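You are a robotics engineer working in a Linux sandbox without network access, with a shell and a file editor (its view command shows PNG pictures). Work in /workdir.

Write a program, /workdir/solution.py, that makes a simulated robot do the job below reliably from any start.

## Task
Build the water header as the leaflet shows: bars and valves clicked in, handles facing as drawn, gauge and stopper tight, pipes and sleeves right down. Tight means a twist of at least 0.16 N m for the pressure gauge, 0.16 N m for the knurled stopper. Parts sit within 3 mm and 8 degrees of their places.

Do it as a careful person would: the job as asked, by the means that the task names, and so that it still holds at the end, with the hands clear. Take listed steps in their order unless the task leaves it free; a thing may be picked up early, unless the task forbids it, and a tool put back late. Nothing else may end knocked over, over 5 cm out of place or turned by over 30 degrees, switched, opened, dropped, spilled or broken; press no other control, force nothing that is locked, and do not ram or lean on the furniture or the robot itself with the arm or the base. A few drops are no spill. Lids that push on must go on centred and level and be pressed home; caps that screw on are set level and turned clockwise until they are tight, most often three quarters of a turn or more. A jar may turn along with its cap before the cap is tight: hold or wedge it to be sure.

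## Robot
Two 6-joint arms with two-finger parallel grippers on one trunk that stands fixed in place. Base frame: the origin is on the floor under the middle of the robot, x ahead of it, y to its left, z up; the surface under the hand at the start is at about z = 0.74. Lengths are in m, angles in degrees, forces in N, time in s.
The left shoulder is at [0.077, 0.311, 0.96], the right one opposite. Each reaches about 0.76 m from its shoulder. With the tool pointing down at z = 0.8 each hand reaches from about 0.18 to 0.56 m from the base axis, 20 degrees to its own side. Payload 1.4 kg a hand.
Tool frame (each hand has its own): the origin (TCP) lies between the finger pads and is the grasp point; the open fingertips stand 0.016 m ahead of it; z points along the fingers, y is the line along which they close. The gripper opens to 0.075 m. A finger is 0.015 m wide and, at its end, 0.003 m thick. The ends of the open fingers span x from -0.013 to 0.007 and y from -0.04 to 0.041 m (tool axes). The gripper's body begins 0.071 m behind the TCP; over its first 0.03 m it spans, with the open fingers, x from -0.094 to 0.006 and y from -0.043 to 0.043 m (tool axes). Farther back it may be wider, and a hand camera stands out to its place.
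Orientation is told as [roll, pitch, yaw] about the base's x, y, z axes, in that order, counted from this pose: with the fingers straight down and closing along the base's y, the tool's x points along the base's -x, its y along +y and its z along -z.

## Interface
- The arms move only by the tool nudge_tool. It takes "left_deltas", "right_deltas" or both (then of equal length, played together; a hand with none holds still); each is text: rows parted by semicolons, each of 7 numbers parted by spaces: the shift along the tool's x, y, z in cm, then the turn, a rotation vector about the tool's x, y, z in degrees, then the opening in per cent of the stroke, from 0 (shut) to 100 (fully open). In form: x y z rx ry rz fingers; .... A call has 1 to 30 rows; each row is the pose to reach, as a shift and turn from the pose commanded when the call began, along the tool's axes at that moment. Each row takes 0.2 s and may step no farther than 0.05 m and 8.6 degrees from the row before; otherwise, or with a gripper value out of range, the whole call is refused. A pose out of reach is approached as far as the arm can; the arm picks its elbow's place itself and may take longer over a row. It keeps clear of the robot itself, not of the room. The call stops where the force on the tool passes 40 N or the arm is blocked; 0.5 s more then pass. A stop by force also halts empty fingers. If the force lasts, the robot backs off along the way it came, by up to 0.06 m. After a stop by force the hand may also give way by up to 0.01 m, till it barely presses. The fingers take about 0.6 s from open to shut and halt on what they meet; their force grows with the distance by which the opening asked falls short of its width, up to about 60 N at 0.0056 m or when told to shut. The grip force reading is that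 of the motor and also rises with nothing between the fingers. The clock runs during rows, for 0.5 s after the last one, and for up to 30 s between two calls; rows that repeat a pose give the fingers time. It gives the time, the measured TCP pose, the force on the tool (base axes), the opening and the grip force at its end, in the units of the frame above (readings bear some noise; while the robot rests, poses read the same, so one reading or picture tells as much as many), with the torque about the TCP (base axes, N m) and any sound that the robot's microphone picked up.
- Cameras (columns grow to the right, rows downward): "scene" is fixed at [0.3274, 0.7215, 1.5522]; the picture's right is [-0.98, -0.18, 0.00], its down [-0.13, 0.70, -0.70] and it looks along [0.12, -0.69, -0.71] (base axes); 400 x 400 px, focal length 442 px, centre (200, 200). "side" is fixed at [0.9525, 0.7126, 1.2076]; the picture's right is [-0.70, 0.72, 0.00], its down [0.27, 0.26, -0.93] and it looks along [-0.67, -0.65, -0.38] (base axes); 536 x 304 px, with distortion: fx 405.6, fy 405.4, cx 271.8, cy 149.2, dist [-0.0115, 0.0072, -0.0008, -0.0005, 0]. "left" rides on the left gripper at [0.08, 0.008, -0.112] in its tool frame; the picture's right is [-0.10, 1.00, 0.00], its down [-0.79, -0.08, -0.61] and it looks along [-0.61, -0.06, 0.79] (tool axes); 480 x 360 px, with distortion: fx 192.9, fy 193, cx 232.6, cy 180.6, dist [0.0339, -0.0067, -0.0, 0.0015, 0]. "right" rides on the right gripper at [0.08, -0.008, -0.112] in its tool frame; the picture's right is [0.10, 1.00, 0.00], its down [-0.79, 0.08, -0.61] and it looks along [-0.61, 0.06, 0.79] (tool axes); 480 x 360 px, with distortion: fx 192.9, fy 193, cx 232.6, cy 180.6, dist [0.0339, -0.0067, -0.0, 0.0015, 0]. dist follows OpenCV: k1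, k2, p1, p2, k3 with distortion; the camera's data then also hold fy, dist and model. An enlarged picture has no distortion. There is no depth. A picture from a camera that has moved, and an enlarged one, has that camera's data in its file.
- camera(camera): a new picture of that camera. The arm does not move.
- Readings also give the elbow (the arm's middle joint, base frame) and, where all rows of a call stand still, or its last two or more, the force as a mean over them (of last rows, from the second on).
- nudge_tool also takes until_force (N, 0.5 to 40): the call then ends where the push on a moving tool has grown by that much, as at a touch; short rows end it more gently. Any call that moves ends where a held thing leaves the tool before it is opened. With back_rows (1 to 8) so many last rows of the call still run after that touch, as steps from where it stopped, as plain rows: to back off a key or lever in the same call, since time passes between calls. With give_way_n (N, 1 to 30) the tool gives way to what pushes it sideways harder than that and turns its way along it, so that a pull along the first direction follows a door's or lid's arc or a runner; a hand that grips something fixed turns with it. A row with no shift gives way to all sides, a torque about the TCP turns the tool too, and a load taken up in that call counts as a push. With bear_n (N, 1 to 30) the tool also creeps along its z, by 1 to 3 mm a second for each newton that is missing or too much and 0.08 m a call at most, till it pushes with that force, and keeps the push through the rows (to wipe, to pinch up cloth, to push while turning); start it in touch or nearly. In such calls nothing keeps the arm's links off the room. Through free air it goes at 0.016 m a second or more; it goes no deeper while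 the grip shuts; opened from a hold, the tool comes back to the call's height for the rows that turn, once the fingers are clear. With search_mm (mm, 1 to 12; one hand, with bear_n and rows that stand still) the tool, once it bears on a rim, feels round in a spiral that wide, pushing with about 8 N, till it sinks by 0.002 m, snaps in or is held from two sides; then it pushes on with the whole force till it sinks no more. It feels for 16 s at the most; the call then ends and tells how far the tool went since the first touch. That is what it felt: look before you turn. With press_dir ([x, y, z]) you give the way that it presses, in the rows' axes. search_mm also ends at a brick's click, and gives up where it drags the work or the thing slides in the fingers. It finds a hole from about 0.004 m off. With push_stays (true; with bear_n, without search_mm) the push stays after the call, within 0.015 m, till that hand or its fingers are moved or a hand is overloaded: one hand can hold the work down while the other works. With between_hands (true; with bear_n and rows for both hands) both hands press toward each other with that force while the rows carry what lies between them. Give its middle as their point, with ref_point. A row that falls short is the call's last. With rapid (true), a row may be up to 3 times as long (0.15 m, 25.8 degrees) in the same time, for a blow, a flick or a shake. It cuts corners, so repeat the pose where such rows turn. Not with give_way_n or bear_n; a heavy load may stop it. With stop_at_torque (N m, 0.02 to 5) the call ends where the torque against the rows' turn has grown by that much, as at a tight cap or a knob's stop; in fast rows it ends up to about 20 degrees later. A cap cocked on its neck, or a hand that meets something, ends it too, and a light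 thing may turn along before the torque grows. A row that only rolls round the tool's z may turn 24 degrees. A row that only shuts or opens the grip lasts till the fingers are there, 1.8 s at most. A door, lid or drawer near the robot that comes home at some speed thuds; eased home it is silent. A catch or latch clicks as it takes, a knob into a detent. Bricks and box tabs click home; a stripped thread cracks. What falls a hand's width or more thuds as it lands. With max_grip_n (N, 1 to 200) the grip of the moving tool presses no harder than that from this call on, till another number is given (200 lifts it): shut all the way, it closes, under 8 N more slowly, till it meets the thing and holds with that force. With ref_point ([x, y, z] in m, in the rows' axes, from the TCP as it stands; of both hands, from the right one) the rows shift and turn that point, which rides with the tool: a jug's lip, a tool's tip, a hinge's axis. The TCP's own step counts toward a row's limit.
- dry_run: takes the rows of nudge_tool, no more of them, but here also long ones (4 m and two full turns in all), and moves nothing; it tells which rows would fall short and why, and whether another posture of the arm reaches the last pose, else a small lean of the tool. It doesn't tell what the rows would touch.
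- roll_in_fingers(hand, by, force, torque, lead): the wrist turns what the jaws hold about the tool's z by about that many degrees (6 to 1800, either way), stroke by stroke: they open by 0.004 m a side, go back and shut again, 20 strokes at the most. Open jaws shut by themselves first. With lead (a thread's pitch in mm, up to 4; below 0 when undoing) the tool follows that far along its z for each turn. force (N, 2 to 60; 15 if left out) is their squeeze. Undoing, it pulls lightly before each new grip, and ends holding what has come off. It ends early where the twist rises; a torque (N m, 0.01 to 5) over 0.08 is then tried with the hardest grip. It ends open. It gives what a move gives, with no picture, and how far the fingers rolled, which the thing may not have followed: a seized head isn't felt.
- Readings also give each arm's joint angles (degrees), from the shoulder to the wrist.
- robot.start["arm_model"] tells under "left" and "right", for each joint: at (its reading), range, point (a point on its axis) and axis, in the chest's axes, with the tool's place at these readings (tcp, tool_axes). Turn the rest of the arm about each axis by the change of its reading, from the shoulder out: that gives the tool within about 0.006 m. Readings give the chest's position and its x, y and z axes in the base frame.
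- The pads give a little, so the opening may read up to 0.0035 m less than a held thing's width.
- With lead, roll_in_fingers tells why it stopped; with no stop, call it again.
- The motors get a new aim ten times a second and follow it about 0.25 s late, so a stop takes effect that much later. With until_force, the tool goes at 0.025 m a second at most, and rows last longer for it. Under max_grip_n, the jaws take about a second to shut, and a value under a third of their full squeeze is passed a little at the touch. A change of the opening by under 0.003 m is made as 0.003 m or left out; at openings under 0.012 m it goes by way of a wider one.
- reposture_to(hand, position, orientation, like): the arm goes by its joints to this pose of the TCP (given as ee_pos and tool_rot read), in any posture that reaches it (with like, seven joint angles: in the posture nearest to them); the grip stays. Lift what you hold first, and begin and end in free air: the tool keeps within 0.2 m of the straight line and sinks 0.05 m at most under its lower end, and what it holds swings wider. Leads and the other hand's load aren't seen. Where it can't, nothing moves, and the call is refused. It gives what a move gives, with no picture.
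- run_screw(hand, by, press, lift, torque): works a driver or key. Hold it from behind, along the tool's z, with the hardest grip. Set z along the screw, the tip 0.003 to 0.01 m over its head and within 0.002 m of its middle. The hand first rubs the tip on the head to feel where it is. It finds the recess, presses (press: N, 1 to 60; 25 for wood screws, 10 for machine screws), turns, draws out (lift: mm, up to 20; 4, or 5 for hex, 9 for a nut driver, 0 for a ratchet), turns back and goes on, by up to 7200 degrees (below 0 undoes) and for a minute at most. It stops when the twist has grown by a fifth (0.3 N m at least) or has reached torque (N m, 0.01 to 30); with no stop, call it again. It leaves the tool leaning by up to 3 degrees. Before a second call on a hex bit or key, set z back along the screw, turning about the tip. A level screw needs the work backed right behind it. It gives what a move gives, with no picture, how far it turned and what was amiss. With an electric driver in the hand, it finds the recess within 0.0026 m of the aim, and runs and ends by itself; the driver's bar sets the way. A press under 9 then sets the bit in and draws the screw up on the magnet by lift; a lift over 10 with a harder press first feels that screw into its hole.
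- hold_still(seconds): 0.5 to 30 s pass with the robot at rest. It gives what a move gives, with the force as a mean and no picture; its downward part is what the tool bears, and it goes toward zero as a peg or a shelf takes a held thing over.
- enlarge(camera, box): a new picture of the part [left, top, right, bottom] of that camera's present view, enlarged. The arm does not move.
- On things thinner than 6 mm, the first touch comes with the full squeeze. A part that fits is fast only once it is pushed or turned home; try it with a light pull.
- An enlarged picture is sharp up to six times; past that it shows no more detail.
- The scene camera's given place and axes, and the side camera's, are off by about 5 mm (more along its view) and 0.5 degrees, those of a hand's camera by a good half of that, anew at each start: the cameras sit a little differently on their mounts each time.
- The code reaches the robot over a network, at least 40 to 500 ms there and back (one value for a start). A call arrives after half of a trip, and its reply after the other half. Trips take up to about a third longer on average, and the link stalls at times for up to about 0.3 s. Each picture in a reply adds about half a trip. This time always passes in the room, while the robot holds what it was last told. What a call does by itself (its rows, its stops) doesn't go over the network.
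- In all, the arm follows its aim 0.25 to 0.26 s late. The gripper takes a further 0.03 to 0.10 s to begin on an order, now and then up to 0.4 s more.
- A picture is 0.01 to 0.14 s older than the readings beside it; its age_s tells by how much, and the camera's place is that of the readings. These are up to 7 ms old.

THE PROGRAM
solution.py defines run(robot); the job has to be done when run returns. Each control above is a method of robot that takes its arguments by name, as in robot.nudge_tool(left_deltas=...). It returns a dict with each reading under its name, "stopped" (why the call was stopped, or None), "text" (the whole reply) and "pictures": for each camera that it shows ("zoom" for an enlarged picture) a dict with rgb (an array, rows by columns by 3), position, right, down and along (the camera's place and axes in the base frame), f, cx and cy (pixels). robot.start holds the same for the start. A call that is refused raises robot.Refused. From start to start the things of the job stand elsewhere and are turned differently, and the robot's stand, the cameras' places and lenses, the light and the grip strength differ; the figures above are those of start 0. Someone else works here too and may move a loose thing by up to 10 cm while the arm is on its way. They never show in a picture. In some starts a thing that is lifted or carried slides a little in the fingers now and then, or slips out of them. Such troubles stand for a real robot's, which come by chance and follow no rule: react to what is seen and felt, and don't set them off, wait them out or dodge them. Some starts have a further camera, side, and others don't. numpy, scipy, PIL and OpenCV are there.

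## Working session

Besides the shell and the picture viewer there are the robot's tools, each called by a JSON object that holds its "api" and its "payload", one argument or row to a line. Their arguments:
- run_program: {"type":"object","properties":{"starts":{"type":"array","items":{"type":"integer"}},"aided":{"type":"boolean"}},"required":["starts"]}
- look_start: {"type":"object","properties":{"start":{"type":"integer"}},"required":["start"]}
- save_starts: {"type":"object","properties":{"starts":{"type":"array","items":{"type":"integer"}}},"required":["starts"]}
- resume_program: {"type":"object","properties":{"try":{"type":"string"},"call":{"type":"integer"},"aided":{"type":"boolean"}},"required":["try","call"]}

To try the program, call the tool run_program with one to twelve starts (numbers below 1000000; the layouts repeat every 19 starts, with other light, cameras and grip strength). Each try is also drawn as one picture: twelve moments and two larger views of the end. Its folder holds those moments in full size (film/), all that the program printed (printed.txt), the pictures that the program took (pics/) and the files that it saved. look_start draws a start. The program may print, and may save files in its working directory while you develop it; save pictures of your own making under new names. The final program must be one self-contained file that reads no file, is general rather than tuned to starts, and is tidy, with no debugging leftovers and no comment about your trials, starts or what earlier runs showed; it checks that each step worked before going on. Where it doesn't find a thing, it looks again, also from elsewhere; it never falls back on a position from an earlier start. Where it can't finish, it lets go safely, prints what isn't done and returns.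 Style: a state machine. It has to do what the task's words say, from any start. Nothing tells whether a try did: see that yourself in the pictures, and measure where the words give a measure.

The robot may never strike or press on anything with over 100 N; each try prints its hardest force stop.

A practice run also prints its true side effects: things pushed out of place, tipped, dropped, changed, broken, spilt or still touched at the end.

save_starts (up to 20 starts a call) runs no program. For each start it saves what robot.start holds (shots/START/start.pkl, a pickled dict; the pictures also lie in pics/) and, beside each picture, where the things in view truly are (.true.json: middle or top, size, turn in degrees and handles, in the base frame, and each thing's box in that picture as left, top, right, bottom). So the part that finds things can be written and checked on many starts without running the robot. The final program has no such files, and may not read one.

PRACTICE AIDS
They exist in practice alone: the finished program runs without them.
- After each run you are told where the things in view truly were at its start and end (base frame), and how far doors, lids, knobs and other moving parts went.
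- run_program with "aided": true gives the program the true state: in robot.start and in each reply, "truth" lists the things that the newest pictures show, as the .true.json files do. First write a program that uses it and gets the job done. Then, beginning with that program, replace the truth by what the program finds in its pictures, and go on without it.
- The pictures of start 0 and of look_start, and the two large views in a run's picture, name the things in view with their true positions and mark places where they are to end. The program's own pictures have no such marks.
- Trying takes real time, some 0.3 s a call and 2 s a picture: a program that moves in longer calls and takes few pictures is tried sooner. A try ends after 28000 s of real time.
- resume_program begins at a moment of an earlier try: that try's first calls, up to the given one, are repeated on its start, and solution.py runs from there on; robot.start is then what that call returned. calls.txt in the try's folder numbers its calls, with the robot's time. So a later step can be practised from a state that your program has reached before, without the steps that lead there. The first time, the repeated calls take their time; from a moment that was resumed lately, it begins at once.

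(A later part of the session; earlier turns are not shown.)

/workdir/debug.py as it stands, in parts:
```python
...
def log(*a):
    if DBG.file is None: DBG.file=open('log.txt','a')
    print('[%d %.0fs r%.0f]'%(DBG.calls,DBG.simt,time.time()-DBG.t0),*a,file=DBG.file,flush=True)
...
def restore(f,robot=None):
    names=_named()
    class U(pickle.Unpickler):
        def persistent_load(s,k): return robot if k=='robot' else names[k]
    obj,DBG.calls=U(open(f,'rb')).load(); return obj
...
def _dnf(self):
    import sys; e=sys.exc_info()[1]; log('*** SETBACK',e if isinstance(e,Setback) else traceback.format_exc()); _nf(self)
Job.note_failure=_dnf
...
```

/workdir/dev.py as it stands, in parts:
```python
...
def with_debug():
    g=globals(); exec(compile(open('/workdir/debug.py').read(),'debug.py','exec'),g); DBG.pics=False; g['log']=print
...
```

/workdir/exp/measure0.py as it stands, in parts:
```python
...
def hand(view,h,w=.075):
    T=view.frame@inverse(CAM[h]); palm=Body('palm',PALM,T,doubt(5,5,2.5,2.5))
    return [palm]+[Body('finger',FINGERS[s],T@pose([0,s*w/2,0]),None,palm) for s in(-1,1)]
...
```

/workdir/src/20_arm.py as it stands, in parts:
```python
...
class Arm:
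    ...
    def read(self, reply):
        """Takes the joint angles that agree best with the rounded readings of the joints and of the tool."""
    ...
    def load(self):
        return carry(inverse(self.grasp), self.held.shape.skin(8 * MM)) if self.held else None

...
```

```bash
cd /workdir; ./Q 046 | sed 's/ w0 v0\]/]/g; s/\*\*\* SETBACK/!!/' | grep -v "FINISH$\|REVIEW$"
```

```text
== 046_start42
24 35s r30 SURVEY HBl>[64] HBr>[86] HBl[111 w9 v1 P28]*B CBl>[166] CBr[190 w5 v1 P14]* str[234 w4 v1 Pk15:0.54] gar[370 w4 v1 Pk23:0.10] gar[554 w1 v0 Pk4:0.44] RVr[605 w8 v1 P18]* I RVr>[666] I RVr>[697] RVr[719 w7 v1 P18]* BVr[768 w6 v1 P18]* BVr[810 w7 v1 P18]* BVr[853 w7 v1 P24]* RPl[901 w6 v1 P14] RPl[944 w8 v1 P14] BPl[1000 w13 v1 P32]BS(EX False blue pipe sup 0.33 seen 418 xy 0.2 -0.6 depth 13.8 rot -0.3 4.9 -0.0 filled False over)
1083 2068s r2319 !! the blue pipe isn't in its seat
1083 2068s r2319 SURVEY MISSING ['blue pipe']
1133 2180s r2427 !! the blue pipe isn't in its seat
1133 2180s r2427 SURVEY BPl[1169 w37 v10 P32]POPB(EX False blue pipe sup 0.34 seen 450 xy -1.2 0.4 depth 6.1 rot -6.4 0.5 0.0 filled False over [)
1363 2509s r2943 !! the blue pipe isn't in its seat
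1363 2509s r2943 SURVEY MISSING ['blue pipe']
1417 2638s r3066 !! the blue pipe isn't in its seat
1417 2638s r3066 SURVEY MISSING ['blue pipe', 'blue pipe'] CBl[1459 w4 v0 P28]B CBl[1491 w5 v0 P34]B CBl[1524 w5 v0 P34]B BPl[1558 w138 v24]SS
2251 3779s r5077 !! the blue pipe doesn't go into its seat
2251 3779s r5077 END done 11 of 19
== 046_start45
24 38s r31 SURVEY BVr>[66] HBl>[92] HBr>[117] HBl[140 w7 v1 P28]*B CBl>[187]
194 416s r600 !! the cold bar doesn't show where it should
194 416s r600 SURVEY CBl>[234]
256 563s r753 !! the cold bar doesn't show where it should
256 563s r753 SURVEY CBl[299]
315 709s r883 !! the right hand finds no place to look from
323 731s r907 SURVEY CBl[360 w5 v1 P14]* str[398 w5 v1 Pk16:0.50]S gar[536 w5 v1 Pk11:0.37] RVr[654 w7 v1 P18]* I RVr>[708] RVr>[734] RVl[758 w8 v1 P24]* BVl[809 w7 v1 P24]* BVr[860 w8 v1 P24]* BVr[909 w7 v1 P18]* RPl[954 w7 v1 P14] RPl[1003 w7 v1 P14] BPl[1050 w6 v1 P14] BPl[1092 w7 v1 P14] BPl[1136 w6 v1 P14] sll[1179 w5 v1] sll[1224 w5 v1] sll[1263 w4 v1] slr[1301 w5 v1] I slr[1351 w6 v1]
1415 2774s r3147 DOUBT []
1417 2786s r3153 END done 19 of 19
== 046_start48
24 35s r31 SURVEY HBl[66 w7 v1 P22]* CBr>[117] CBr[140]
144 273s r372 !! the cold bar doesn't show where it should
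144 273s r372 SURVEY CBr[187 w7 v1 P14]* str[232 w6 v2 Pk13:0.37] gar[350 w6 v2 Pk11:0.41] RVr[475 w8 v1 P18]* I RVr>[539]
554 1080s r1174 !! the fingers didn't close on the red valve as they should
554 1080s r1174 SURVEY I RVr~[607]
621 1231s r1323 !! the fingers didn't close on the red valve as they should
621 1231s r1323 SURVEY I RVr>[674]
687 1388s r1486 !! the fingers didn't close on the red valve as they should
687 1388s r1486 SURVEY I RVr>[740] I RVr>[772] RVr[793 w7 v1 P18]* BVr[845 w7 v1 P18]* BVr[894 w13 v3 P24]* BVr[960 w9 v1 P24]* RPl[1011 w7 v1 P20] RPl[1056 w8 v1 P14] BPl[1106 w12 v1 P14] BPl[1179 w6 v1 P14] BPl[1219 w6 v1 P14] slr[1260 w6 v1]SS slr[1304 w10 v3] slr[1366 w4 v1] slr[1402 w7 v1] slr[1456 w10 v1]
1535 2683s r3054 DOUBT []
1537 2694s r3060 END done 19 of 19
== 046_start50
24 33s r30 SURVEY BVr>[66] HBl[89 w7 v1 P28]* CBl>[138] CBl[160 w6 v1 P28]* str[198 w4 v1 Pk14:0.40]S gar[310 w4 v1 Pk13:0.34] RVr[429 w8 v1 P18]* I RVr>[484]
507 974s r1125 !! the red valve doesn't show where it should
507 974s r1125 SURVEY I RVr>[558] RVl[582 w8 v1 P24]* BVr[634 w7 v1 P18]* BVr[679 w8 v1 P18]* BVl[730 w7 v1 P18]* RPl[777 w11 v1 P14] RPl[839 w9 v1 P14] BPl[890 w7 v1 P14] BPl[936 w9 v1 P14] BPl[990 w6 v1 P14] slr[1034 w7 v2] slr[1087 w46 v9]
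1288 2015s r2432 !! the sleeve doesn't go into its seat
1296 2034s r2453 SURVEY sll[1337 w5 v1] sll[1379 w4 v1] slr[1419 w5 v1] sll[1463 w5 v1]
1516 2386s r2840 DOUBT []
1518 2400s r2848 END done 19 of 19
== 046_start51
24 27s r28 SURVEY I slr>[77] HBl>[99]
113 201s r336 !! the hot bar has slid too far in the fingers
121 217s r352 SURVEY HBr[162 w7 v1 P22]* CBl>[207]S CBl[231]
248 441s r632 !! the right hand finds no place to look from
256 460s r654 SURVEY CBl[296 w4 v1 P14]C* str[342 w4 v1 Pk13:0.33] gar[457 w6 v1 Pk11:0.40] RVr[586 w10 v1 P30]B(EX True red valve sup 0.53 seen 396 xy -0.2 -0.1 depth 8.3 rot -1.0 3.7 -0.2 filled False over ) RVl[642 w3 v0 P18]* I RVr>[683] RVl[708 w7 v1 P18]* BVr[756 w7 v1 P18]* BVr[800 w6 v1 P18]* BVr[846 w7 v1 P18]* RPl[891 w10 v1 P14] RPl[950 w7 v0 P14] RPl[996 w7 v0 P14] RPl[1038 w6 v1 P14] BPl[1080 w7 v1 P14] BPl[1128 w6 v1 P14] BPl[1171 w6 v1 P14] sll[1215 w16 v4] sll[1302 w4 v1] slr[1338 w7 v1]SS sll[1390 w6 v1] slr[1438 w6 v1]
1496 2078s r2555 DOUBT ['red pipe']
1500 2088s r2562 END done 19 of 19
== 046_start54
24 29s r27 SURVEY HBl>[63] HBr>[87] HBl[115 w6 v1 P14]* CBl>[164] CBl>[187] CBl[211 w8 v1 P14]* str[263 w4 v1 Pk18:0.45] gar[412 w8 v2 Pk24:0.17] gal[608 w1 v0 Pk4:0.30] RVr[661 w8 v1 P30]B(EX True red valve sup 0.64 seen 398 xy -0.5 -0.0 depth 9.2 rot -0.4 3.5 0.4 filled False over [) RVl[718 w4 v0 P24]* I RVr>[762] RVl[787 w9 v1 P24]* BVl[846 w6 v1 P18]* BVr[891 w6 v1 P18]* BVr[931 w7 v1 P18]* RPl[980 w11 v1 P14] RPl[1042 w8 v1 P14] BPl[1091 w10 v1 P14] BPl[1149 w9 v1 P14] BPl[1209 w7 v1 P14] sll[1259]O
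1278 2072s r2428 !! the right arm was stopped on its way
1288 2090s r2445 SURVEY sll[1327]O
1345 2205s r2552 !! the right arm was stopped on its way
1355 2225s r2572 SURVEY sll[1394 w6 v1] sll[1440 w5 v1] sll[1487 w5 v1] sll[1530 w4 v1] I slr>[1580] slr[1603 w5 v1]
1651 2659s r3061 DOUBT []
1653 2670s r3068 END done 19 of 19
== 046_start56
24 28s r29 SURVEY HBl>[66]L
79 142s r283 !! the hot bar has slipped from the hand
79 142s r283 SURVEY
105 187s r316 !! the right arm was stopped on its way
105 187s r316 SURVEY HBl>[147] HBl[168 w6 v1 P22]* CBr>[212]CS CBl[247 w6 v1 P14]* str[290 w5 v1 Pk12:0.37]CS gar[409 w5 v1 Pk9:0.40] RVr[518 w7 v1 P18]* I RVr>[574] RVl[599 w8 v1 P24]C* BVr[660 w9 v1 P24]* BVr[713 w7 v1 P18]* BVr[759 w7 v1 P18]* RPl[801 w7 v1 P14] RPl[852 w10 v1 P14] BPl[916 w10 v1 P14] BPl[977 w9 v1 P14] BPl[1033 w9 v1 P14] sll[1089 w8 v1] slr[1150 w41 v9]
1332 1756s r2220 !! the sleeve doesn't go into its seat
1340 1774s r2241 SURVEY sll[1382 w6 v1] slr[1435 w6 v1]SS slr[1485 w9 v2] I sll[1559 w4 v1]
1605 2144s r2661 DOUBT []
1608 2159s r2670 END done 19 of 19
== 046_start57
24 30s r29 SURVEY HBl>[66] HBr[87 w8 v1 P28]* CBl>[136] CBr[161 w4 v1 P14]* str[196 w4 v1 Pk14:0.48] gar[324]
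328 564s r721 !! the gauge doesn't show where it should
328 564s r721 SURVEY MISSING ['gauge']
369 628s r802 SURVEY I MISSING ['gauge']
417 758s r916 SURVEY I gar~[468] I gar~[497] I gar~[527] I gar~[552] I gar~[577] I RVr[601 w7 v1 P18]* I RVr>[658] RVl[681 w8 v1 P18]* BVr[735 w8 v1 P18]* BVr[783 w9 v2 P18]* I BVr>[848]
865 1468s r1691 !! the fingers didn't close on the blue valve as they should
865 1468s r1691 SURVEY I BVr>[918]
933 1614s r1848 !! the fingers didn't close on the blue valve as they should
933 1614s r1848 SURVEY I BVr~[986] I BVl>[1012] BVr[1035 w6 v1 P18]* RPl[1077 w7 v1 P14] RPr[1121 w8 v1 P14] BPl[1170 w8 v1 P14] BPl[1224 w8 v1 P14] BPl[1272 w12 v1 P14]S slr[1336 w4 v1] slr[1376 w6 v1] slr[1423 w6 v1] slr[1471 w6 v1] slr[1520 w7 v1]
1585 2502s r2933 DOUBT []
1587 2512s r2939 END done 18 of 19
```

```bash
cd /workdir && cat > P <<'EOF'
#!/bin/bash
# P run from to [width] : raw log lines
awk -F'[][ ]' -v a=$2 -v b=$3 '$2>=a && $2<=b' /workdir/runs/$1*/log.txt | grep -v "CHOOSE\|RECOVER\|lane\|ENTER$\|SET_DOWN$\|CHECK$" | sed -E 's/^\[([0-9]+) [0-9]+s r[0-9]+\] +/\1 /; s/ +/ /g; s/\[ /[/g' | cut -c1-${4:-170}
EOF
chmod +x P; ./P 046_start42 1000 1083; ls runs/046_start42/fit | awk -F_ '$1>=1040 && $1<=1135' | tr '\n' ' '
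```

```text
1000 examine True red pipe sup 0.83 seen 440 xy 0.2 -0.1 depth 19.8 rot -0.1 0.2 -0.0 filled True over [-0.01 -0.78]
1000 PICK blue pipe(610 446 795 t0) left cost 1.3 w16 at [606.9 445.7 793.4] az -0 tilt 30 -> at [463.4 117.6 876.4] az -17 tilt 30 seat risk 0.9
1005 track blue pipe sup 0.86 seen 212 [-8.6 -4.9 3. ] mm [-0.9 1.1 0.3] deg
1008 track blue pipe sup 0.56 seen 213 [-1. 0.1 -0.8] mm [-0.1 0.1 0.1] deg
1011 close_in True [-0.4 -0.1 -0. ] mm [0.1 1. 0.8] deg
1011 approach off [-0.4 -0.1 -0. ] mm [0.1 1. 0.8] deg part moved [0.6 -0.4 1.9] mm [-0.1 1.2 0.4] deg
1013 clasp width 15.0 want 15.8
1015 track blue pipe sup 0.72 seen 213 in hand [-0.6 -0.1 2.2] mm [0.1 -1.7 -0.1] deg
1018 track blue pipe sup 0.66 seen 207 in hand [-0.6 0.1 2.4] mm [-0.1 -1.9 0.1] deg
1023 watch sup 0.68/0.43 xy -12.6 1.3 depth -7.9 rot 1.6 -0.6 -0.0 land -13.82 2.64
1027 watch sup 0.67/0.39 xy 2.3 -2.9 depth -12.1 rot -2.0 -0.7 0.0 land 0.26 -2.10
1030 watch sup 0.67/0.38 xy 1.8 -0.5 depth -11.3 rot -1.8 -0.6 -0.0 land -0.03 0.25
1031 swing 2.5 F [-2.8 1.2 -0.2]
1033 watch sup 0.72/0.40 xy -2.2 0.8 depth 10.0 rot 0.3 1.6 -0.0 
1033 FASTEN
1034 shove 8 stop None
1036 watch sup 0.69/0.39 xy -2.0 0.5 depth 10.2 rot 0.3 0.4 0.0 
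1037 shove 14 stop None
1039 watch sup 0.71/0.38 xy 1.7 -1.3 depth 10.0 rot -0.5 -2.2 -0.0 
1040 shove 20 stop None
1042 watch sup 0.70/0.40 xy 1.7 -1.3 depth 10.2 rot 0.1 -1.2 0.0 
1043 shove 26 stop None
1045 watch sup 0.73/0.40 xy 1.7 -1.5 depth 10.1 rot -0.3 -1.1 -0.0 
1046 call nudge_tool left {} F [1.0, -0.3, -0.7] w 0.0148 | stopped in row 7 (left hand): the arm was blocked; the commanded pose is now the measured one
1046 shove 32 stop stopped in row 7 (left hand): the arm was blocked; the commanded pose is now the measured one
1048 SLID blue pipe [7.7 0.3 -6.7] mm [0. 12.2 0.2] deg
1048 watch sup 0.64/0.39 xy -2.1 1.0 depth 13.9 rot 4.0 13.2 0.0 
1051 right_up False [10.43 -1.81]
1053 watch sup 0.68/0.39 xy -2.2 1.1 depth 13.7 rot 4.2 14.0 -0.0 
1055 right_up False [10.54 -1.54]
1057 watch sup 0.68/0.38 xy -2.2 1.0 depth 13.6 rot 4.2 13.9 0.0 
1059 right_up False [10.05 -1.62]
1061 watch sup 0.70/0.39 xy -2.2 1.0 depth 13.6 rot 4.5 14.4 0.0 
1063 right_up False [8.69 -2.6 ]
1065 watch sup 0.69/0.38 xy -2.2 1.2 depth 13.5 rot 5.8 14.1 0.0 
1083 examine False blue pipe sup 0.33 seen 418 xy 0.2 -0.6 depth 13.8 rot -0.3 4.9 -0.0 filled False over [4.04 -0.21]
1083 *** SETBACK the blue pipe isn't in its seat
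1083 SURVEY
1042_0.jpg 1042_1.jpg 1045_0.jpg 1045_1.jpg 1048_0.jpg 1048_1.jpg 1053_0.jpg 1053_1.jpg 1057_0.jpg 1057_1.jpg 1061_0.jpg 1061_1.jpg 1065_0.jpg 1065_1.jpg 1070_0.jpg 1070_1.jpg 1073_0.jpg 1075_0.jpg 1075_1.jpg 1077_0.jpg 1079_0.jpg 1079_1.jpg 1081_0.jpg 1083_0.jpg 1083_1.jpg 1117_0.jpg 1119_0.jpg 1119_1.jpg 1122_0.jpg 1124_0.jpg 1124_1.jpg 1127_0.jpg 1129_0.jpg 1129_1.jpg 1131_0.jpg 1133_0.jpg 1133_1.jpg 
```

```bash
cd /workdir && d=runs/046_start42/fit; ./M 4 0.8 $d/1030_0.jpg $d/1030_1.jpg $d/1033_1.jpg $d/1048_1.jpg $d/1075_0.jpg $d/1075_1.jpg $d/1083_0.jpg $d/1083_1.jpg
```

```text
(no output)
```

View /workdir/tmp/m.png

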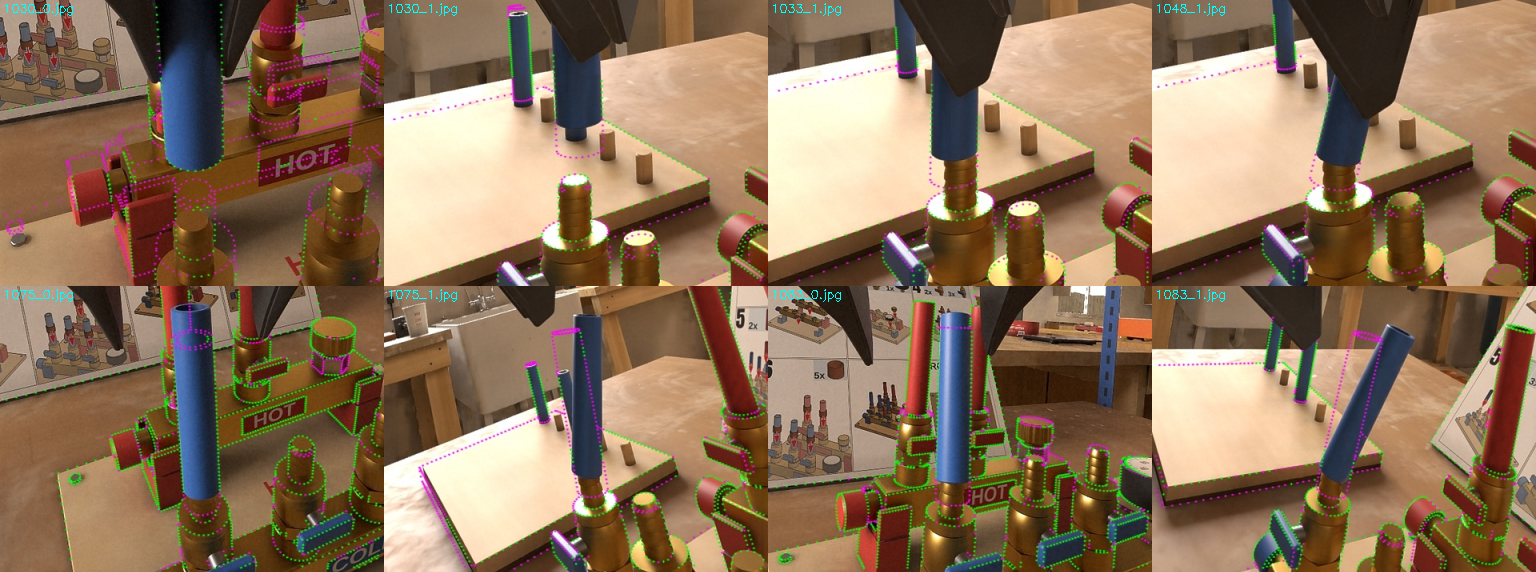

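```bash
cd /workdir && d=runs/046_start42/fit; ls $d | awk -F_ '$1>=985 && $1<=1024' | tr '\n' ' '; ./M 4 0.8 $d/1000_0.jpg $d/1004_0.jpg $d/1005_0.jpg $d/1008_0.jpg $d/1015_0.jpg $d/1017_0.jpg $d/1018_0.jpg $d/1023_0.jpg; sed -n '/^class Fit/,$p' src/30_vision.py
```

```text
0986_0.jpg 0986_1.jpg 0989_0.jpg 0989_1.jpg 0992_0.jpg 0992_1.jpg 0995_0.jpg 0995_1.jpg 1000_0.jpg 1000_1.jpg 1004_0.jpg 1005_0.jpg 1008_0.jpg 1015_0.jpg 1017_0.jpg 1018_0.jpg 1021_0.jpg 1023_0.jpg 1023_1.jpg class Fit:
    """Moves the camera mounts and the bodies, as far as their covariances allow, onto the edges seen."""

    def __init__(self, views, bodies, wanted=None):
        self.views, self.bodies = views, bodies
        self.wanted = np.array([wanted is None or b in wanted for b in bodies])
        nodes = [v.mount for v in views] + [b for b, w in zip(bodies, self.wanted) if w and self.in_sight(b)]
        self.nodes = [n for n in dict.fromkeys(nodes) if n is not None and n.cov is not None]
        self.slots = {n: slice(6 * i, 6 * i + 6) for i, n in enumerate(self.nodes)}
        self.prior = np.zeros((6 * len(self.nodes),) * 2)
        for node, slot in self.slots.items():
            self.prior[slot, slot] = np.linalg.inv(node.cov)
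        self.moved = np.zeros(len(self.prior))
        self.cov = np.linalg.inv(self.prior)

    def in_sight(self, body):
        for view in self.views:
            pixel, depth = view.project(body.middle)
            if view.holds(pixel, -1.5 * view.f * body.shape.size / depth):
                return True
        return False

    def run(self, searches=1, rounds=2):
        for i in range(searches):
            self.observe(self.cov * 0.2 ** i, 2.6)
            self.apply(self.settle(self.search(0.45 ** i), (1.6, 1.2)))
        for i in range(rounds):
            self.observe(self.cov, 0)
            self.apply(self.settle(0 * self.moved, (3, 2, 1.5, 1.5) if i == 0 else (2, 1.5, 1.3)))
        return self

    def commit(self):
        """Keeps what was learnt as the bodies' new covariances."""
        for node, slot in self.slots.items():
            node.cov = self.posterior[slot, slot] + 0.02 * (node.cov - self.posterior[slot, slot])
        return self

    def observe(self, cov, sigmas):
        scene = Scene(self.bodies)
        self.outlines = [Outline(view, scene, self.wanted) for view in self.views]
        self.slopes = [self.slope(outline) for outline in self.outlines]
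        for outline, slope in zip(self.outlines, self.slopes):
            outline.measure(sigmas * np.sqrt(np.maximum((slope @ cov * slope).sum(1), 0)))

    def slope(self, outline):
        """How far each edge point moves across itself for each twist of each node."""
        out = np.zeros((len(outline.points), len(self.moved)))
        for node, slot in self.slots.items():
            rides = np.array([b is node or b.holder is node for b in self.bodies], float)
            sign = (rides - (outline.view.mount is node))[outline.owner]
            rows = np.nonzero(sign)[0]
            pull = outline.pull[rows] * sign[rows, None]
            out[rows, slot] = np.c_[pull, np.cross(outline.points[rows] - node.middle, pull)]
        return out

    def search(self, spread):
        """A random search, node by node, for the twists with the most evidence."""
        slope = np.vstack([s / o.step[:, None] for s, o in zip(self.slopes, self.outlines)]).astype(np.float32)
        profiles = [np.vstack([o.profile(width) for o in self.outlines]) for width in (2.0, 1.0)]
        twist, last = 0 * self.moved, profiles[0].shape[1] - 1
        for node, slot in self.slots.items():
            rows = np.nonzero(slope[:, slot].any(1))[0]
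            stride = 1 + len(rows) // 500
            rows = rows[::stride]
            base = slope[rows] @ twist + last / 2 + 0.5
            root, best = np.linalg.cholesky(node.cov) * spread, np.zeros((1, 6))
            for size, count, profile in ((1.1, 700, 0), (0.4, 300, 0), (0.2, 200, 1), (0.1, 200, 1)):
                tries = np.vstack([best, best[RNG.integers(len(best), size=count)]
                                   + size * RNG.normal(size=(count, 6)) @ root.T])
                cells = np.clip(base + tries.astype(np.float32) @ slope[rows, slot].T, 0, last).astype(int)
                gain = profiles[profile][rows, cells].sum(1) * stride / (4 * MM)
                total = tries + self.moved[slot]
                best = tries[np.argsort(0.3 * (total @ self.prior[slot, slot] * total).sum(1) - gain)[:8]]
            twist[slot] = best[0]
        return twist

    def settle(self, twist, widths):
        for width in widths:
            matrix, vector = self.prior.copy(), -self.prior @ self.moved
            found, length = np.zeros((2, len(self.bodies)))
            for outline, slope in zip(self.outlines, self.slopes):
                offset, share = outline.match(slope @ twist, width * outline.step + 0.15 * MM * outline.scale)
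                noise = (0.4 * outline.step) ** 2 + 0.3 ** 2 + (0.2 * MM * outline.scale) ** 2
                outline.offset, outline.share = offset, share
                outline.weight = share * outline.length / (8 * MM) / noise
                matrix += slope.T * outline.weight @ slope
                vector += slope.T @ (outline.weight * offset)
                found += np.bincount(outline.owner, share * outline.length, len(found))
                length += np.bincount(outline.owner, outline.length, len(found))
            twist = np.linalg.solve(matrix, vector)
        self.posterior = np.linalg.inv(matrix)
        for i in np.nonzero(self.wanted)[0]:
            self.bodies[i].seen, self.bodies[i].support = length[i], found[i] / (length[i] + 1e-9)
        return twist

    def apply(self, twist):
        self.moved += twist
        for node, slot in reversed(self.slots.items()):
            motion = twist_about(twist[slot], node.middle)
            riders = [b for b in self.bodies if b.holder is node] + [v for v in self.views if v.mount is node]
            for thing in [node] + riders:
                thing.frame = motion @ thing.frame
```

View /workdir/tmp/m.png

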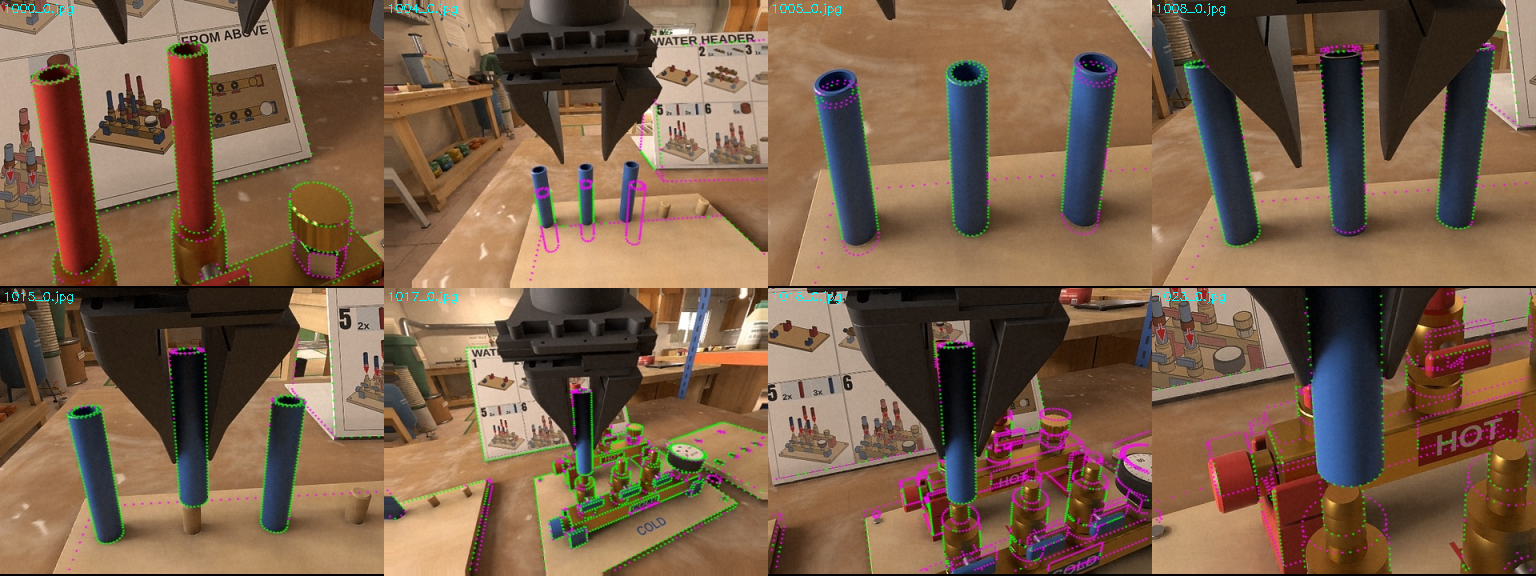

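```bash
cd /workdir && ls runs/046_start42/pics | wc -l; sed -n 1001,1024p runs/046_start42/calls.txt | tr '\n' ';'; ./TR 046_start42 1001 1024 | cut -c1-130; sed -n '/^class View/,/^class Outline/p' src/30_vision.py | head -60
```

```text
1784
1001 1952.6 s nudge_tool;1002 1953.9 s nudge_tool;1003 1958.6 s nudge_tool;1004 1959.0 s camera;1005 1959.5 s enlarge;1006 1961.7 s nudge_tool;1007 1965.4 s nudge_tool;1008 1965.7 s enlarge;1009 1967.2 s nudge_tool;1010 1968.4 s nudge_tool;1011 1969.7 s nudge_tool;1012 1971.6 s nudge_tool;1013 1972.7 s nudge_tool;1014 1974.9 s nudge_tool;1015 1975.2 s enlarge;1016 1980.5 s nudge_tool;1017 1980.8 s camera;1018 1981.6 s enlarge;1019 1983.5 s reposture_to;1020 1987.8 s nudge_tool;1021 1988.2 s camera;1022 1989.0 s enlarge;1023 1989.5 s enlarge;1024 1992.3 s nudge_tool;1001 r follo pk                               |mv -42.98 -43.95 36.60 39.91 45.42 -27.00 |lag -0.4 -1.0  0.9  0.5  0.5 -0.8 right 
1003 l follo pk                               |mv 45.40 11.51 -6.22  2.48 16.33 23.90 |lag -0.2  1.3 -0.2 -1.2  0.7  0.6 left join
1006 l follo pk                               |mv -0.83  2.60 -3.16  1.35 -0.99 -0.97 |lag -0.6  1.7 -1.3  0.9 -1.1 -0.9 left join
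1007 l follo pk                               |mv -0.38  3.57 10.04 -13.54 -0.48  0.21 |lag -0.5  1.1  1.5 -1.5 -0.8  0.5 left joi
1009 l tap   pk -0.1  2.7 -0.1  3.1 -2.2 -0.1 |mv  0.08  0.44 -0.26  0.83 -0.52 -0.10 |lag -0.2 -0.2  0.1  0.3  0.1    . left join
1010 l tap   pk -0.1    .  0.1  2.6 -0.1 -2.1 |mv  0.01 -0.12  0.18  0.95 -0.02 -0.34 |lag -0.1  0.1    . -0.4 -0.1 -0.2 left join
1011 l tap   pk -0.1    .    . -2.0 -0.1 -1.5 |mv -0.02  0.12 -0.27 -0.04  0.02 -0.11 |lag -0.1 -0.2  0.2 -0.5 -0.2 -0.2 left join
1014 l follo pk                               |mv  0.01 -0.64 -5.50  7.57  0.01 -0.03 |lag -0.1 -2.5 -0.5  0.7 -0.2 -0.1 left join
1016 l follo pk                               |mv -40.55 -36.40 41.57 -4.47 -10.25 -19.70 |lag    . -1.3 -1.4 -1.0 -0.7 -0.7 left 
1020 r follo pk                               |mv 65.87  9.61  7.14 -59.65 -13.95  2.15 |lag  0.1  1.0  0.8 -1.1 -0.9  0.7 right j
1024 l follo pk                               |mv  0.13 -0.48 -3.27  4.43  0.08  0.19 |lag -0.2 -1.4 -1.4  1.2 -0.2 -0.3 left join
class View:
    """A picture without distortion, and the pose of the camera on its mount."""

    def __init__(self, picture, mount=None):
        self.f, self.centre = picture["f"], np.array([picture["cx"], picture["cy"]]) - 0.5
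        self.rgb = np.asarray(picture["rgb"], np.float32)
        self.size = np.array(self.rgb.shape[1::-1])
        if "dist" in picture:
            lens, ideal = (np.array([[self.f, 0, self.centre[0]], [0, fy, self.centre[1]], [0, 0, 1]])
                           for fy in (picture["fy"], self.f))
            maps = cv2.initUndistortRectifyMap(lens, np.array(picture["dist"], float), None, ideal,
                                               tuple(self.size), cv2.CV_32FC1)
            self.rgb = cv2.remap(self.rgb, *maps, cv2.INTER_CUBIC, borderMode=cv2.BORDER_REPLICATE)
        self.frame = pose(picture["position"], nearest_turn(np.c_[picture["right"], picture["down"], picture["along"]]))
        self.mount, self.tint, self.blurred, self.hidden = mount, np.zeros(3), {}, None

    @property
    def eye(self):
        return self.frame[:3, 3]

    def project(self, points):
        local = (points - self.eye) @ self.frame[:3, :3]
        depth = np.maximum(local[..., 2], 1e-4)
        return local[..., :2] * (self.f / depth)[..., None] + self.centre, depth

    def rays(self, pixels):
        flat = (pixels - self.centre) / self.f
        return unit(np.concatenate([flat, np.ones_like(flat[..., :1])], -1)) @ self.frame[:3, :3].T

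    def holds(self, pixels, margin=3):
        return ((pixels > margin) & (pixels < self.size - 1 - margin)).all(-1)

    def shows(self, pixels):
        """Whether pixels lie in the picture and aren't hidden by the robot."""
        columns, rows = np.clip(pixels, 0, self.size - 1).astype(int).T
        return self.holds(pixels) & ~self.hidden[rows, columns]

    def sight(self, body):
        """How well a still shows a body: the part of it that is in the picture, times its scale there."""
        pixels, depth = self.project(carry(body.frame, body.shape.swatches[0]))
        return self.shows(pixels).mean() * self.f / norm(body.middle - self.eye)

    def mask(self, solids, margin):
        """The pixels that are covered by the hulls of some sets of points."""
        mask = np.zeros(self.size[::-1], np.uint8)
        for points in solids:
            pixels, depth = self.project(points)
            if (depth > 0.01).sum() > 2:
                hull = cv2.convexHull(np.clip(pixels[depth > 0.01], -5000, 5000).round().astype(np.int32))
                cv2.fillConvexPoly(mask, hull, 1)
        return cv2.dilate(mask, np.ones((2 * margin + 1,) * 2, np.uint8)) > 0

    def still(self):
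        """A copy that no longer rides on the arm."""
        still = copy(self)
        still.mount = None
        return still

    def box_round(self, points):
        """A box of the picture's proportions that holds some points, or None if they aren't in view."""
```

```bash
cd /workdir && ls runs/046_start42/pics | grep -a "^10[012]" | tr '\n' ' ' | cut -c1-900; python - <<'EOF'
import json,glob
for f in sorted(glob.glob('/workdir/runs/046_start42/pics/*.json')):
    n=f.split('/')[-1]
    if 'true' in n: continue
    k=int(n.split('_')[0])
    if 1003<=k<=1030: j=json.load(open(f)); print(n,{a:j[a] for a in j if a in('position','along','age_s')})
EOF
grep -n "def pics_by_call" -A12 dev.py
```

```text
1001_zoom.json 1001_zoom.png 1002_zoom.json 1002_zoom.png 1006_zoom.json 1006_zoom.png 1007_zoom.json 1007_zoom.png 1011_left.json 1011_left.png 1012_zoom.json 1012_zoom.png 1015_zoom.json 1015_zoom.png 1023_zoom.json 1023_zoom.png 1025_left.json 1025_left.png 1026_zoom.json 1026_zoom.png 1029_right.json 1029_right.png 
1006_zoom.json {'position': [0.4389, 0.1438, 1.0071], 'along': [0.8639, -0.2971, -0.4068], 'age_s': 0.049}
1007_zoom.json {'position': [0.4848, -0.1273, 0.981], 'along': [0.3139, 0.9486, 0.0387], 'age_s': 0.034}
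1011_left.json {'position': [0.4685, 0.359, 0.9001], 'along': [0.9546, -0.0218, -0.297], 'age_s': 0.027}
1012_zoom.json {'position': [0.4685, 0.359, 0.9], 'along': [0.9546, -0.0218, -0.2969], 'age_s': 0.037}
1015_zoom.json {'position': [0.4669, 0.3532, 0.8517], 'along': [0.953, -0.038, -0.3005], 'age_s': 0.029}
1023_zoom.json {'position': [0.4646, 0.3539, 0.8866], 'along': [0.9473, -0.0381, -0.3179], 'age_s': 0.023}
1025_left.json {'position': [0.4303, 0.0943, 1.0035], 'along': [0.9034, -0.3236, -0.2812], 'age_s': 0.034}
1026_zoom.json {'position': [0.4303, 0.0944, 1.0034], 'along': [0.9034, -0.3235, -0.2814], 'age_s': 0.027}
1029_right.json {'position': [0.4632, -0.1544, 0.9786], 'along': [0.7706, 0.5987, -0.2186], 'age_s': 0.042}
1030_zoom.json {'position': [0.4305, 0.095, 1.0027], 'along': [0.9028, -0.3227, -0.2842], 'age_s': 0.033}
83:def pics_by_call(run):
84-    calls=[int(l.split()[0]) for l in open('/workdir/runs/%s/calls.txt'%run) if l.split()[-1] in('camera','enlarge')]
85-    fs=[f for f in pics_of(run) if not os.path.basename(f).startswith('000_')]
86-    assert len(fs)==len(calls),(len(fs),len(calls))
87-    return dict(zip(calls,fs))
```

```bash
cd /workdir && ./P 046_start42 0 24; cat > exp/t_cov.py <<'EOF'
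exec(open('/workdir/dev.py').read()); with_debug()
import glob
for f in sorted(glob.glob('/workdir/runs/%s/ck/*CHOOSE.pkl'%sys.argv[1])+glob.glob('/workdir/runs/%s/ck/*ENTER.pkl'%sys.argv[1])):
    if not int(sys.argv[2])<=int(f.split('/')[-1][:4])<=int(sys.argv[3]): continue
    j=restore(f); out=f.split('/')[-1][:8]
    for a in j.arms:
        m=a.model; C=m.cov/np.outer(m.SPREAD,m.SPREAD); e=np.linalg.eigvalsh((C+C.T)/2); z=m.state/m.SPREAD
        out+=' | %s eig %.1e asym %.0e z max %.1f@%d fade %s'%(a.hand[0],e[0],abs(C-C.T).max(),abs(z[:33]).max(),abs(z[:33]).argmax(),np.round(z[33:],1))
    print(out)
EOF
python exp/t_cov.py 046_start42 600 1200
```

```text
0 CALIBRATE
11 mount left [2.1 -0.9 -0.5] mm [-0.3 -0. -0.1] deg
23 mount right [-0.3 -1.6 1.1] mm [-0.4 0. 0. ] deg
24 SURVEY
0605_CHO | l eig 1.0e-04 asym 2e-13 z max 3.2@21 fade [-0.3  0.8 -0.   0.3  0.3 -0.9] | r eig 6.5e-05 asym 1e-13 z max 2.9@21 fade [-0.2  0.   0.5  0.1  1.9 -1.8]
0616_ENT | l eig 1.3e-04 asym 1e-13 z max 3.2@21 fade [-0.3  0.8 -0.   0.3  0.3 -0.9] | r eig 4.8e-05 asym 2e-13 z max 2.9@21 fade [ 1.3 -0.2 -0.2 -0.   0.6  0.5]
0656_CHO | l eig 1.5e-05 asym 2e-13 z max 3.2@21 fade [-0.2 -0.2  0.2 -0.1  0.  -0.1] | r eig 4.1e-05 asym 2e-13 z max 2.9@21 fade [ 0.7  1.2 -0.1  0.1  0.5 -0.3]
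0666_CHO | l eig 1.3e-04 asym 5e-14 z max 3.2@21 fade [-0. -0.  0. -0.  0. -0.] | r eig 5.8e-05 asym 2e-13 z max 2.7@21 fade [ 0.5 -0.3  0.3  0.2  0.1  1.3]
0688_CHO | l eig 1.3e-04 asym 5e-14 z max 3.2@21 fade [-0. -0.  0. -0.  0. -0.] | r eig 7.0e-05 asym 1e-13 z max 2.8@21 fade [-0.3  1.1 -1.5  0.1  0.8  1.4]
0697_CHO | l eig 1.3e-04 asym 5e-14 z max 3.2@21 fade [-0. -0.  0. -0.  0. -0.] | r eig 5.6e-05 asym 2e-13 z max 2.7@21 fade [-0.2 -0.  -0.2  0.2 -0.9  0.9]
0719_CHO | l eig 1.3e-04 asym 5e-14 z max 3.2@21 fade [-0. -0.  0. -0.  0. -0.] | r eig 1.5e-05 asym 1e-13 z max 2.8@21 fade [ 0.4  0.8  0.1 -0.4  0.2 -1. ]
0735_ENT | l eig 1.3e-04 asym 5e-14 z max 3.2@21 fade [-0. -0.  0. -0.  0. -0.] | r eig 3.7e-05 asym 2e-13 z max 2.9@21 fade [ 0.2  0.3  0.  -0.6  1.9  0.4]
0768_CHO | l eig 1.5e-05 asym 1e-13 z max 3.2@21 fade [-0.2  0.1 -0.1 -0.5  0.3 -0.5] | r eig 3.5e-05 asym 2e-13 z max 3.0@21 fade [ 0.7  1.  -0.2 -0.5  0.2 -0.1]
0782_ENT | l eig 1.2e-04 asym 5e-14 z max 3.2@21 fade [-0.   0.  -0.  -0.1  0.  -0.1] | r eig 3.7e-05 asym 2e-13 z max 3.0@21 fade [ 1.  -0.3  0.4  0.1  0.2  0.1]
0810_CHO | l eig 1.3e-05 asym 2e-13 z max 3.2@21 fade [ 1.1 -0.1 -0.3 -1.4 -0.1 -0.7] | r eig 3.4e-05 asym 2e-13 z max 2.9@21 fade [ 0.4  0.5  0.3 -0.1 -0.   0.1]
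0821_ENT | l eig 1.2e-04 asym 5e-14 z max 3.2@21 fade [ 0. -0. -0. -0. -0. -0.] | r eig 3.4e-05 asym 1e-13 z max 2.9@21 fade [ 1.3 -0.9  0.1  0.   0.4  0.6]
0853_CHO | l eig 1.4e-05 asym 2e-13 z max 3.2@21 fade [ 0.3 -0.6  0.6 -0.8 -0.3 -0.3] | r eig 3.5e-05 asym 3e-13 z max 2.8@4 fade [ 0.4  0.1 -1.1  0.1  0.1 -0.3]
0867_ENT | l eig 1.2e-04 asym 5e-14 z max 3.2@21 fade [ 0. -0.  0. -0. -0. -0.] | r eig 3.5e-05 asym 1e-13 z max 2.8@4 fade [ 0.8 -0.   0.2  0.   0.4 -0. ]
0901_CHO | l eig 1.3e-05 asym 2e-13 z max 3.2@21 fade [ 0.8  0.1  0.1 -0.9 -0.6  0. ] | r eig 3.4e-05 asym 3e-13 z max 2.8@4 fade [ 0.5  0.1  0.2 -0.4  0.1 -0.5]
0914_ENT | l eig 4.8e-05 asym 3e-13 z max 3.1@21 fade [ 0.  -0.   0.1  0.3  1.5  0.3] | r eig 5.3e-05 asym 4e-14 z max 2.8@4 fade [ 0.  0.  0. -0.  0. -0.]
0944_CHO | l eig 5.6e-05 asym 5e-13 z max 3.2@21 fade [ 1.5 -1.2 -0.7 -0.9 -1.1  1.2] | r eig 1.6e-05 asym 2e-13 z max 2.8@4 fade [ 0.9  0.  -0.4  0.3 -1.4  0.1]
0960_ENT | l eig 4.4e-05 asym 2e-13 z max 3.1@21 fade [-0.2  1.2  0.3  0.2  1.3 -0.3] | r eig 5.2e-05 asym 4e-14 z max 2.8@4 fade [ 0.1  0.  -0.   0.  -0.1  0. ]
1000_CHO | l eig 4.7e-05 asym 5e-13 z max 3.0@21 fade [ 1.2 -0.5 -0.  -1.3 -1.1  1.1] | r eig 1.5e-05 asym 2e-13 z max 2.8@4 fade [ 0.1 -0.3  0.  -0.2 -0.7  0.3]
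1015_ENT | l eig 4.9e-05 asym 8e-14 z max 3.0@21 fade [0.8 0.5 0.6 1.  1.1 0.1] | r eig 5.1e-05 asym 4e-14 z max 2.8@4 fade [ 0.  -0.   0.  -0.  -0.1  0. ]
1117_CHO | l eig 4.4e-04 asym 6e-14 z max 2.9@21 fade [ 0.   0.   0.  -0.1  0.  -0.1] | r eig 2.8e-04 asym 4e-14 z max 2.9@4 fade [-0.2  0.1  0.1 -0.1  0.4 -0.1]
1169_CHO | l eig 3.6e-04 asym 6e-14 z max 2.9@21 fade [-0.2  0.   0.1 -0.2  0.1 -0.2] | r eig 2.7e-04 asym 4e-14 z max 3.0@4 fade [-0.2  0.3 -0.   0.2  0.2 -0.2]
1184_ENT | l eig 1.3e-04 asym 1e-13 z max 3.0@21 fade [ 1.3 -0.4 -0.4  0.8  0.6  0.5] | r eig 2.7e-04 asym 4e-14 z max 3.0@4 fade [-0.2  0.3 -0.   0.2  0.2 -0.2]
```

```bash
cd /workdir && sed -n 1,82p dev.py; cat exp/t_slid.py | head -40
```

```text
"""dev helpers: exec(open('/workdir/dev.py').read())"""
import glob, json, pickle, os, time, sys
for _f in sorted(glob.glob('/workdir/src/*.py')): exec(compile(open(_f).read(),_f,'exec'))
np.set_printoptions(precision=2,suppress=True,linewidth=170)
def load_pic(f):
    c=json.load(open(f[:-4]+'.json')); c['rgb']=cv2.imread(f)[...,::-1]; return c
def draw(view,bodies,k=1,outline=None,text=''):
    im=cv2.resize(np.clip(view.rgb[...,::-1],0,255).astype('u1'),None,fx=k,fy=k,interpolation=cv2.INTER_CUBIC)
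    o=outline or Outline(view,Scene(bodies),np.ones(len(bodies),bool))
    sh=getattr(o,'share',np.ones(len(o.points)))
    for p,s in zip((o.pixels+.5)*k-.5,sh):
        cv2.circle(im,(int(p[0]*16),int(p[1]*16)),10,(0,255,0) if s>.4 else (255,0,255),-1,cv2.LINE_AA,4)
    cv2.putText(im,text,(3,12),0,.42,(255,255,0))
    return im
def sheet(ims,cols,out='/workdir/tmp/m.png'):
    h=max(i.shape[0] for i in ims); w=max(i.shape[1] for i in ims); M=np.zeros((-(-len(ims)//cols)*h,cols*w,3),'u1')
    for k,i in enumerate(ims): r,c=divmod(k,cols); M[r*h:r*h+i.shape[0],c*w:c*w+i.shape[1]]=i
    cv2.imwrite(out,M)
def load_sv(n):
    start,rec=pickle.load(open('/workdir/data/sv/%d.pkl'%n,'rb'))
    for r in rec: r[2]['rgb']=cv2.imdecode(r[2]['rgb'],1)
    return start,rec
class Replay:
    def __init__(s,start): s.start=start; s.pic=None
    def camera(s,camera): return {'pictures':{camera:s.pic}}
def q_of(a,p): return joint_angles(a.hand,pose(p['position'],nearest_turn(np.c_[p['right'],p['down'],p['along']]))@inverse(CAMERA[a.hand]))
def replay(n,cls=None):
    start,rec=load_sv(n); c=(cls or Cell)(Replay(start)); V={'fingers':[],'survey':[],'leaflet':[],'leafzoom':[]}; q0=[a.q for a in c.arms]
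    for a in c.arms: a.take(a.model.joints(leaning(np.array([.27,SHOULDER[a.hand][1]*1.47,1.0]),SHOULDER[a.hand][1]*1.4,0))); a.parked=a.q
    for tag,h,p,w,_ in rec:
        a=c.arms[h=='right']; c.robot.pic=p; a.width=w; a.take(q_of(a,p)); V[tag].append(c.snap(a)); a.take(a.parked)
    for a in c.arms:
        c.learn_tint(a,[v for v in V['survey'] if v.arm is a]); fs=[v for v in V['fingers'] if v.arm is a]
        for v in fs: v.adapt(a.tint)
        c.calibrate_camera(a,fs)
    for v in V['survey']:
        a=v.arm; a.width=v.width; a.take(v.q); c.recall(v)
        v.hidden=v.mask([p for b in a.bodies[:3]+c.other(a).bodies for p in b.corners()],int(v.f/45)); a.take(a.parked)
    return c,V
def yawed(x,y,z,a): return pose([x,y,z],turn(Z*a*DEG))
def shape_of(n):
    col=RED if('red' in n or 'hot' in n) else BLUE
    return PIPES[col] if 'pipe' in n else SLEEVE if 'sleeve' in n else BARS[col] if 'bar' in n else VALVES[col]
TRUTH=pickle.load(open('/workdir/data/truth.pkl','rb'))
def crops(views,things,body,k=4,n=6,size=160):
    out=[]
    for v in sorted(views,key=lambda v:-v.still().sight(body))[:n]:
        v=v.still(); p,d=v.project(body.middle); r=1.25*body.shape.size*v.f/d+3; s=size/(2*r)
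        M=np.array([[s,0,size/2-s*p[0]],[0,s,size/2-s*p[1]]]); im=cv2.warpAffine(np.clip(v.rgb[...,::-1],0,255).astype('u1'),M,(size,size),flags=cv2.INTER_CUBIC)
        B=things+([] if body in things else [body]); o=Outline(v,Scene(B),np.array([b is body for b in B])); o.measure(np.zeros(len(o.points))); sh=o.match(np.zeros(len(o.points)),1.3*o.step+.15*MM*o.scale)[1]
        for q,x in zip(o.pixels@M[:,:2].T+M[:,2],sh): cv2.circle(im,(int(q[0]*16),int(q[1]*16)),12,(0,255,0) if x>.4 else (255,0,255),-1,cv2.LINE_AA,4)
        out.append(np.ascontiguousarray(im[::-1,::-1]))
    while len(out)<n: out.append(np.zeros((size,size,3),'u1'))
    cv2.putText(out[0],'%s %.2f'%(body.name,body.support),(2,10),0,.38,(255,255,255))
    return out
def with_debug():
    g=globals(); exec(compile(open('/workdir/debug.py').read(),'debug.py','exec'),g); DBG.pics=False; g['log']=print
def pics_of(run): return sorted(glob.glob('/workdir/runs/%s/pics/*.png'%run),key=lambda f:int(os.path.basename(f).split('_')[0]))
def view_of(c,f):
    p=load_pic(f); p['rgb']=np.ascontiguousarray(p['rgb'])
    a=min(c.arms,key=lambda a:norm(SHOULDER[a.hand]-p['position'])) if 'hand' not in p else c.arms[p['hand']=='right']
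    c.robot=Replay({}); c.robot.pic=p; a.take(q_of(a,p)); return c.snap(a)
def tune(make,params,cases,steps=(.8,.4,.2)):
    """cases: list of (views, others, frame, cov); coordinate search on the support"""
    params=dict(params)
    def score(p):
        sh=make(**p); tot=[]
        for V,others,F,cov in cases:
            b=Body('x',sh,F,cov); f=Fit(V,others+[b],[b]).run(0,2 if cov is not None else 0)
            if cov is None: f.observe(f.cov,0); f.settle(0*f.moved,(1.3,))
            tot.append(sum((o.length*o.match(np.zeros(len(o.points)),.8*o.step+.1*MM*o.scale)[1]).sum() for o in f.outlines)/b.seen)
        return np.mean(tot)
    best=score(params)
    for st in steps:
        for k in params:
            for sg in (1,-1):
                while True:
                    p=dict(params); p[k]=round(p[k]+sg*st,2); s=score(p)
                    if s>best: best,params=s,p
                    else: break
        print(round(best,3),params,flush=True)
    return params
"""replays ENTER/FASTEN checkpoints: false slides, and found ones after a made-up error"""
exec(open('/workdir/dev.py').read()); with_debug(); log=lambda *a:None
for run in sys.argv[1:]:
    P=pics_by_call(run); out=[]
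    for ck in sorted(glob.glob('/workdir/runs/%s/ck/*.pkl'%run)):
        n=int(os.path.basename(ck)[:4])
        if not re_ok(ck) if 0 else not ck.endswith(('ENTER.pkl','FASTEN.pkl','SET_DOWN.pkl')): continue
        res=[]
        for err in (0,12):
            job=restore(ck); arm=job.move.arm; part=arm.held; views=[]
            for f in [P[k] for k in(n-1,n) if 'zoom' in P.get(k,'')]:
                p=load_pic(f); p['rgb']=np.ascontiguousarray(p['rgb'])
                a=min(job.arms,key=lambda a:norm(a.eye-p['position'])); job.robot=Replay({}); job.robot.pic=p; views.append(job.snap(a))
            if not views: break
            F=part.frame; part.frame=shifted(F,err*MM*Z); arm.hold(part); it=iter(views); job.zoom=lambda *a:next(it); t=time.time()
            try: _track(job,[v.arm for v in views],part,None,(1,1,1.5,1.5))
            except Setback: pass
            d=norm(carry(part.frame,part.shape.hull)-carry(F,part.shape.hull)).max()/MM
            res.append('%.0f/%.2f'%(d,part.support)+'!'*int(d>3))
        if '!' in ''.join(res): out.append('%d%s %s %s'%(n,ck.split('_')[-1][0],part.name.split()[-1],' '.join(res)))
        else: out.append('.')
    print(run,' | '.join(out).replace('. | ','.'),flush=True)
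```

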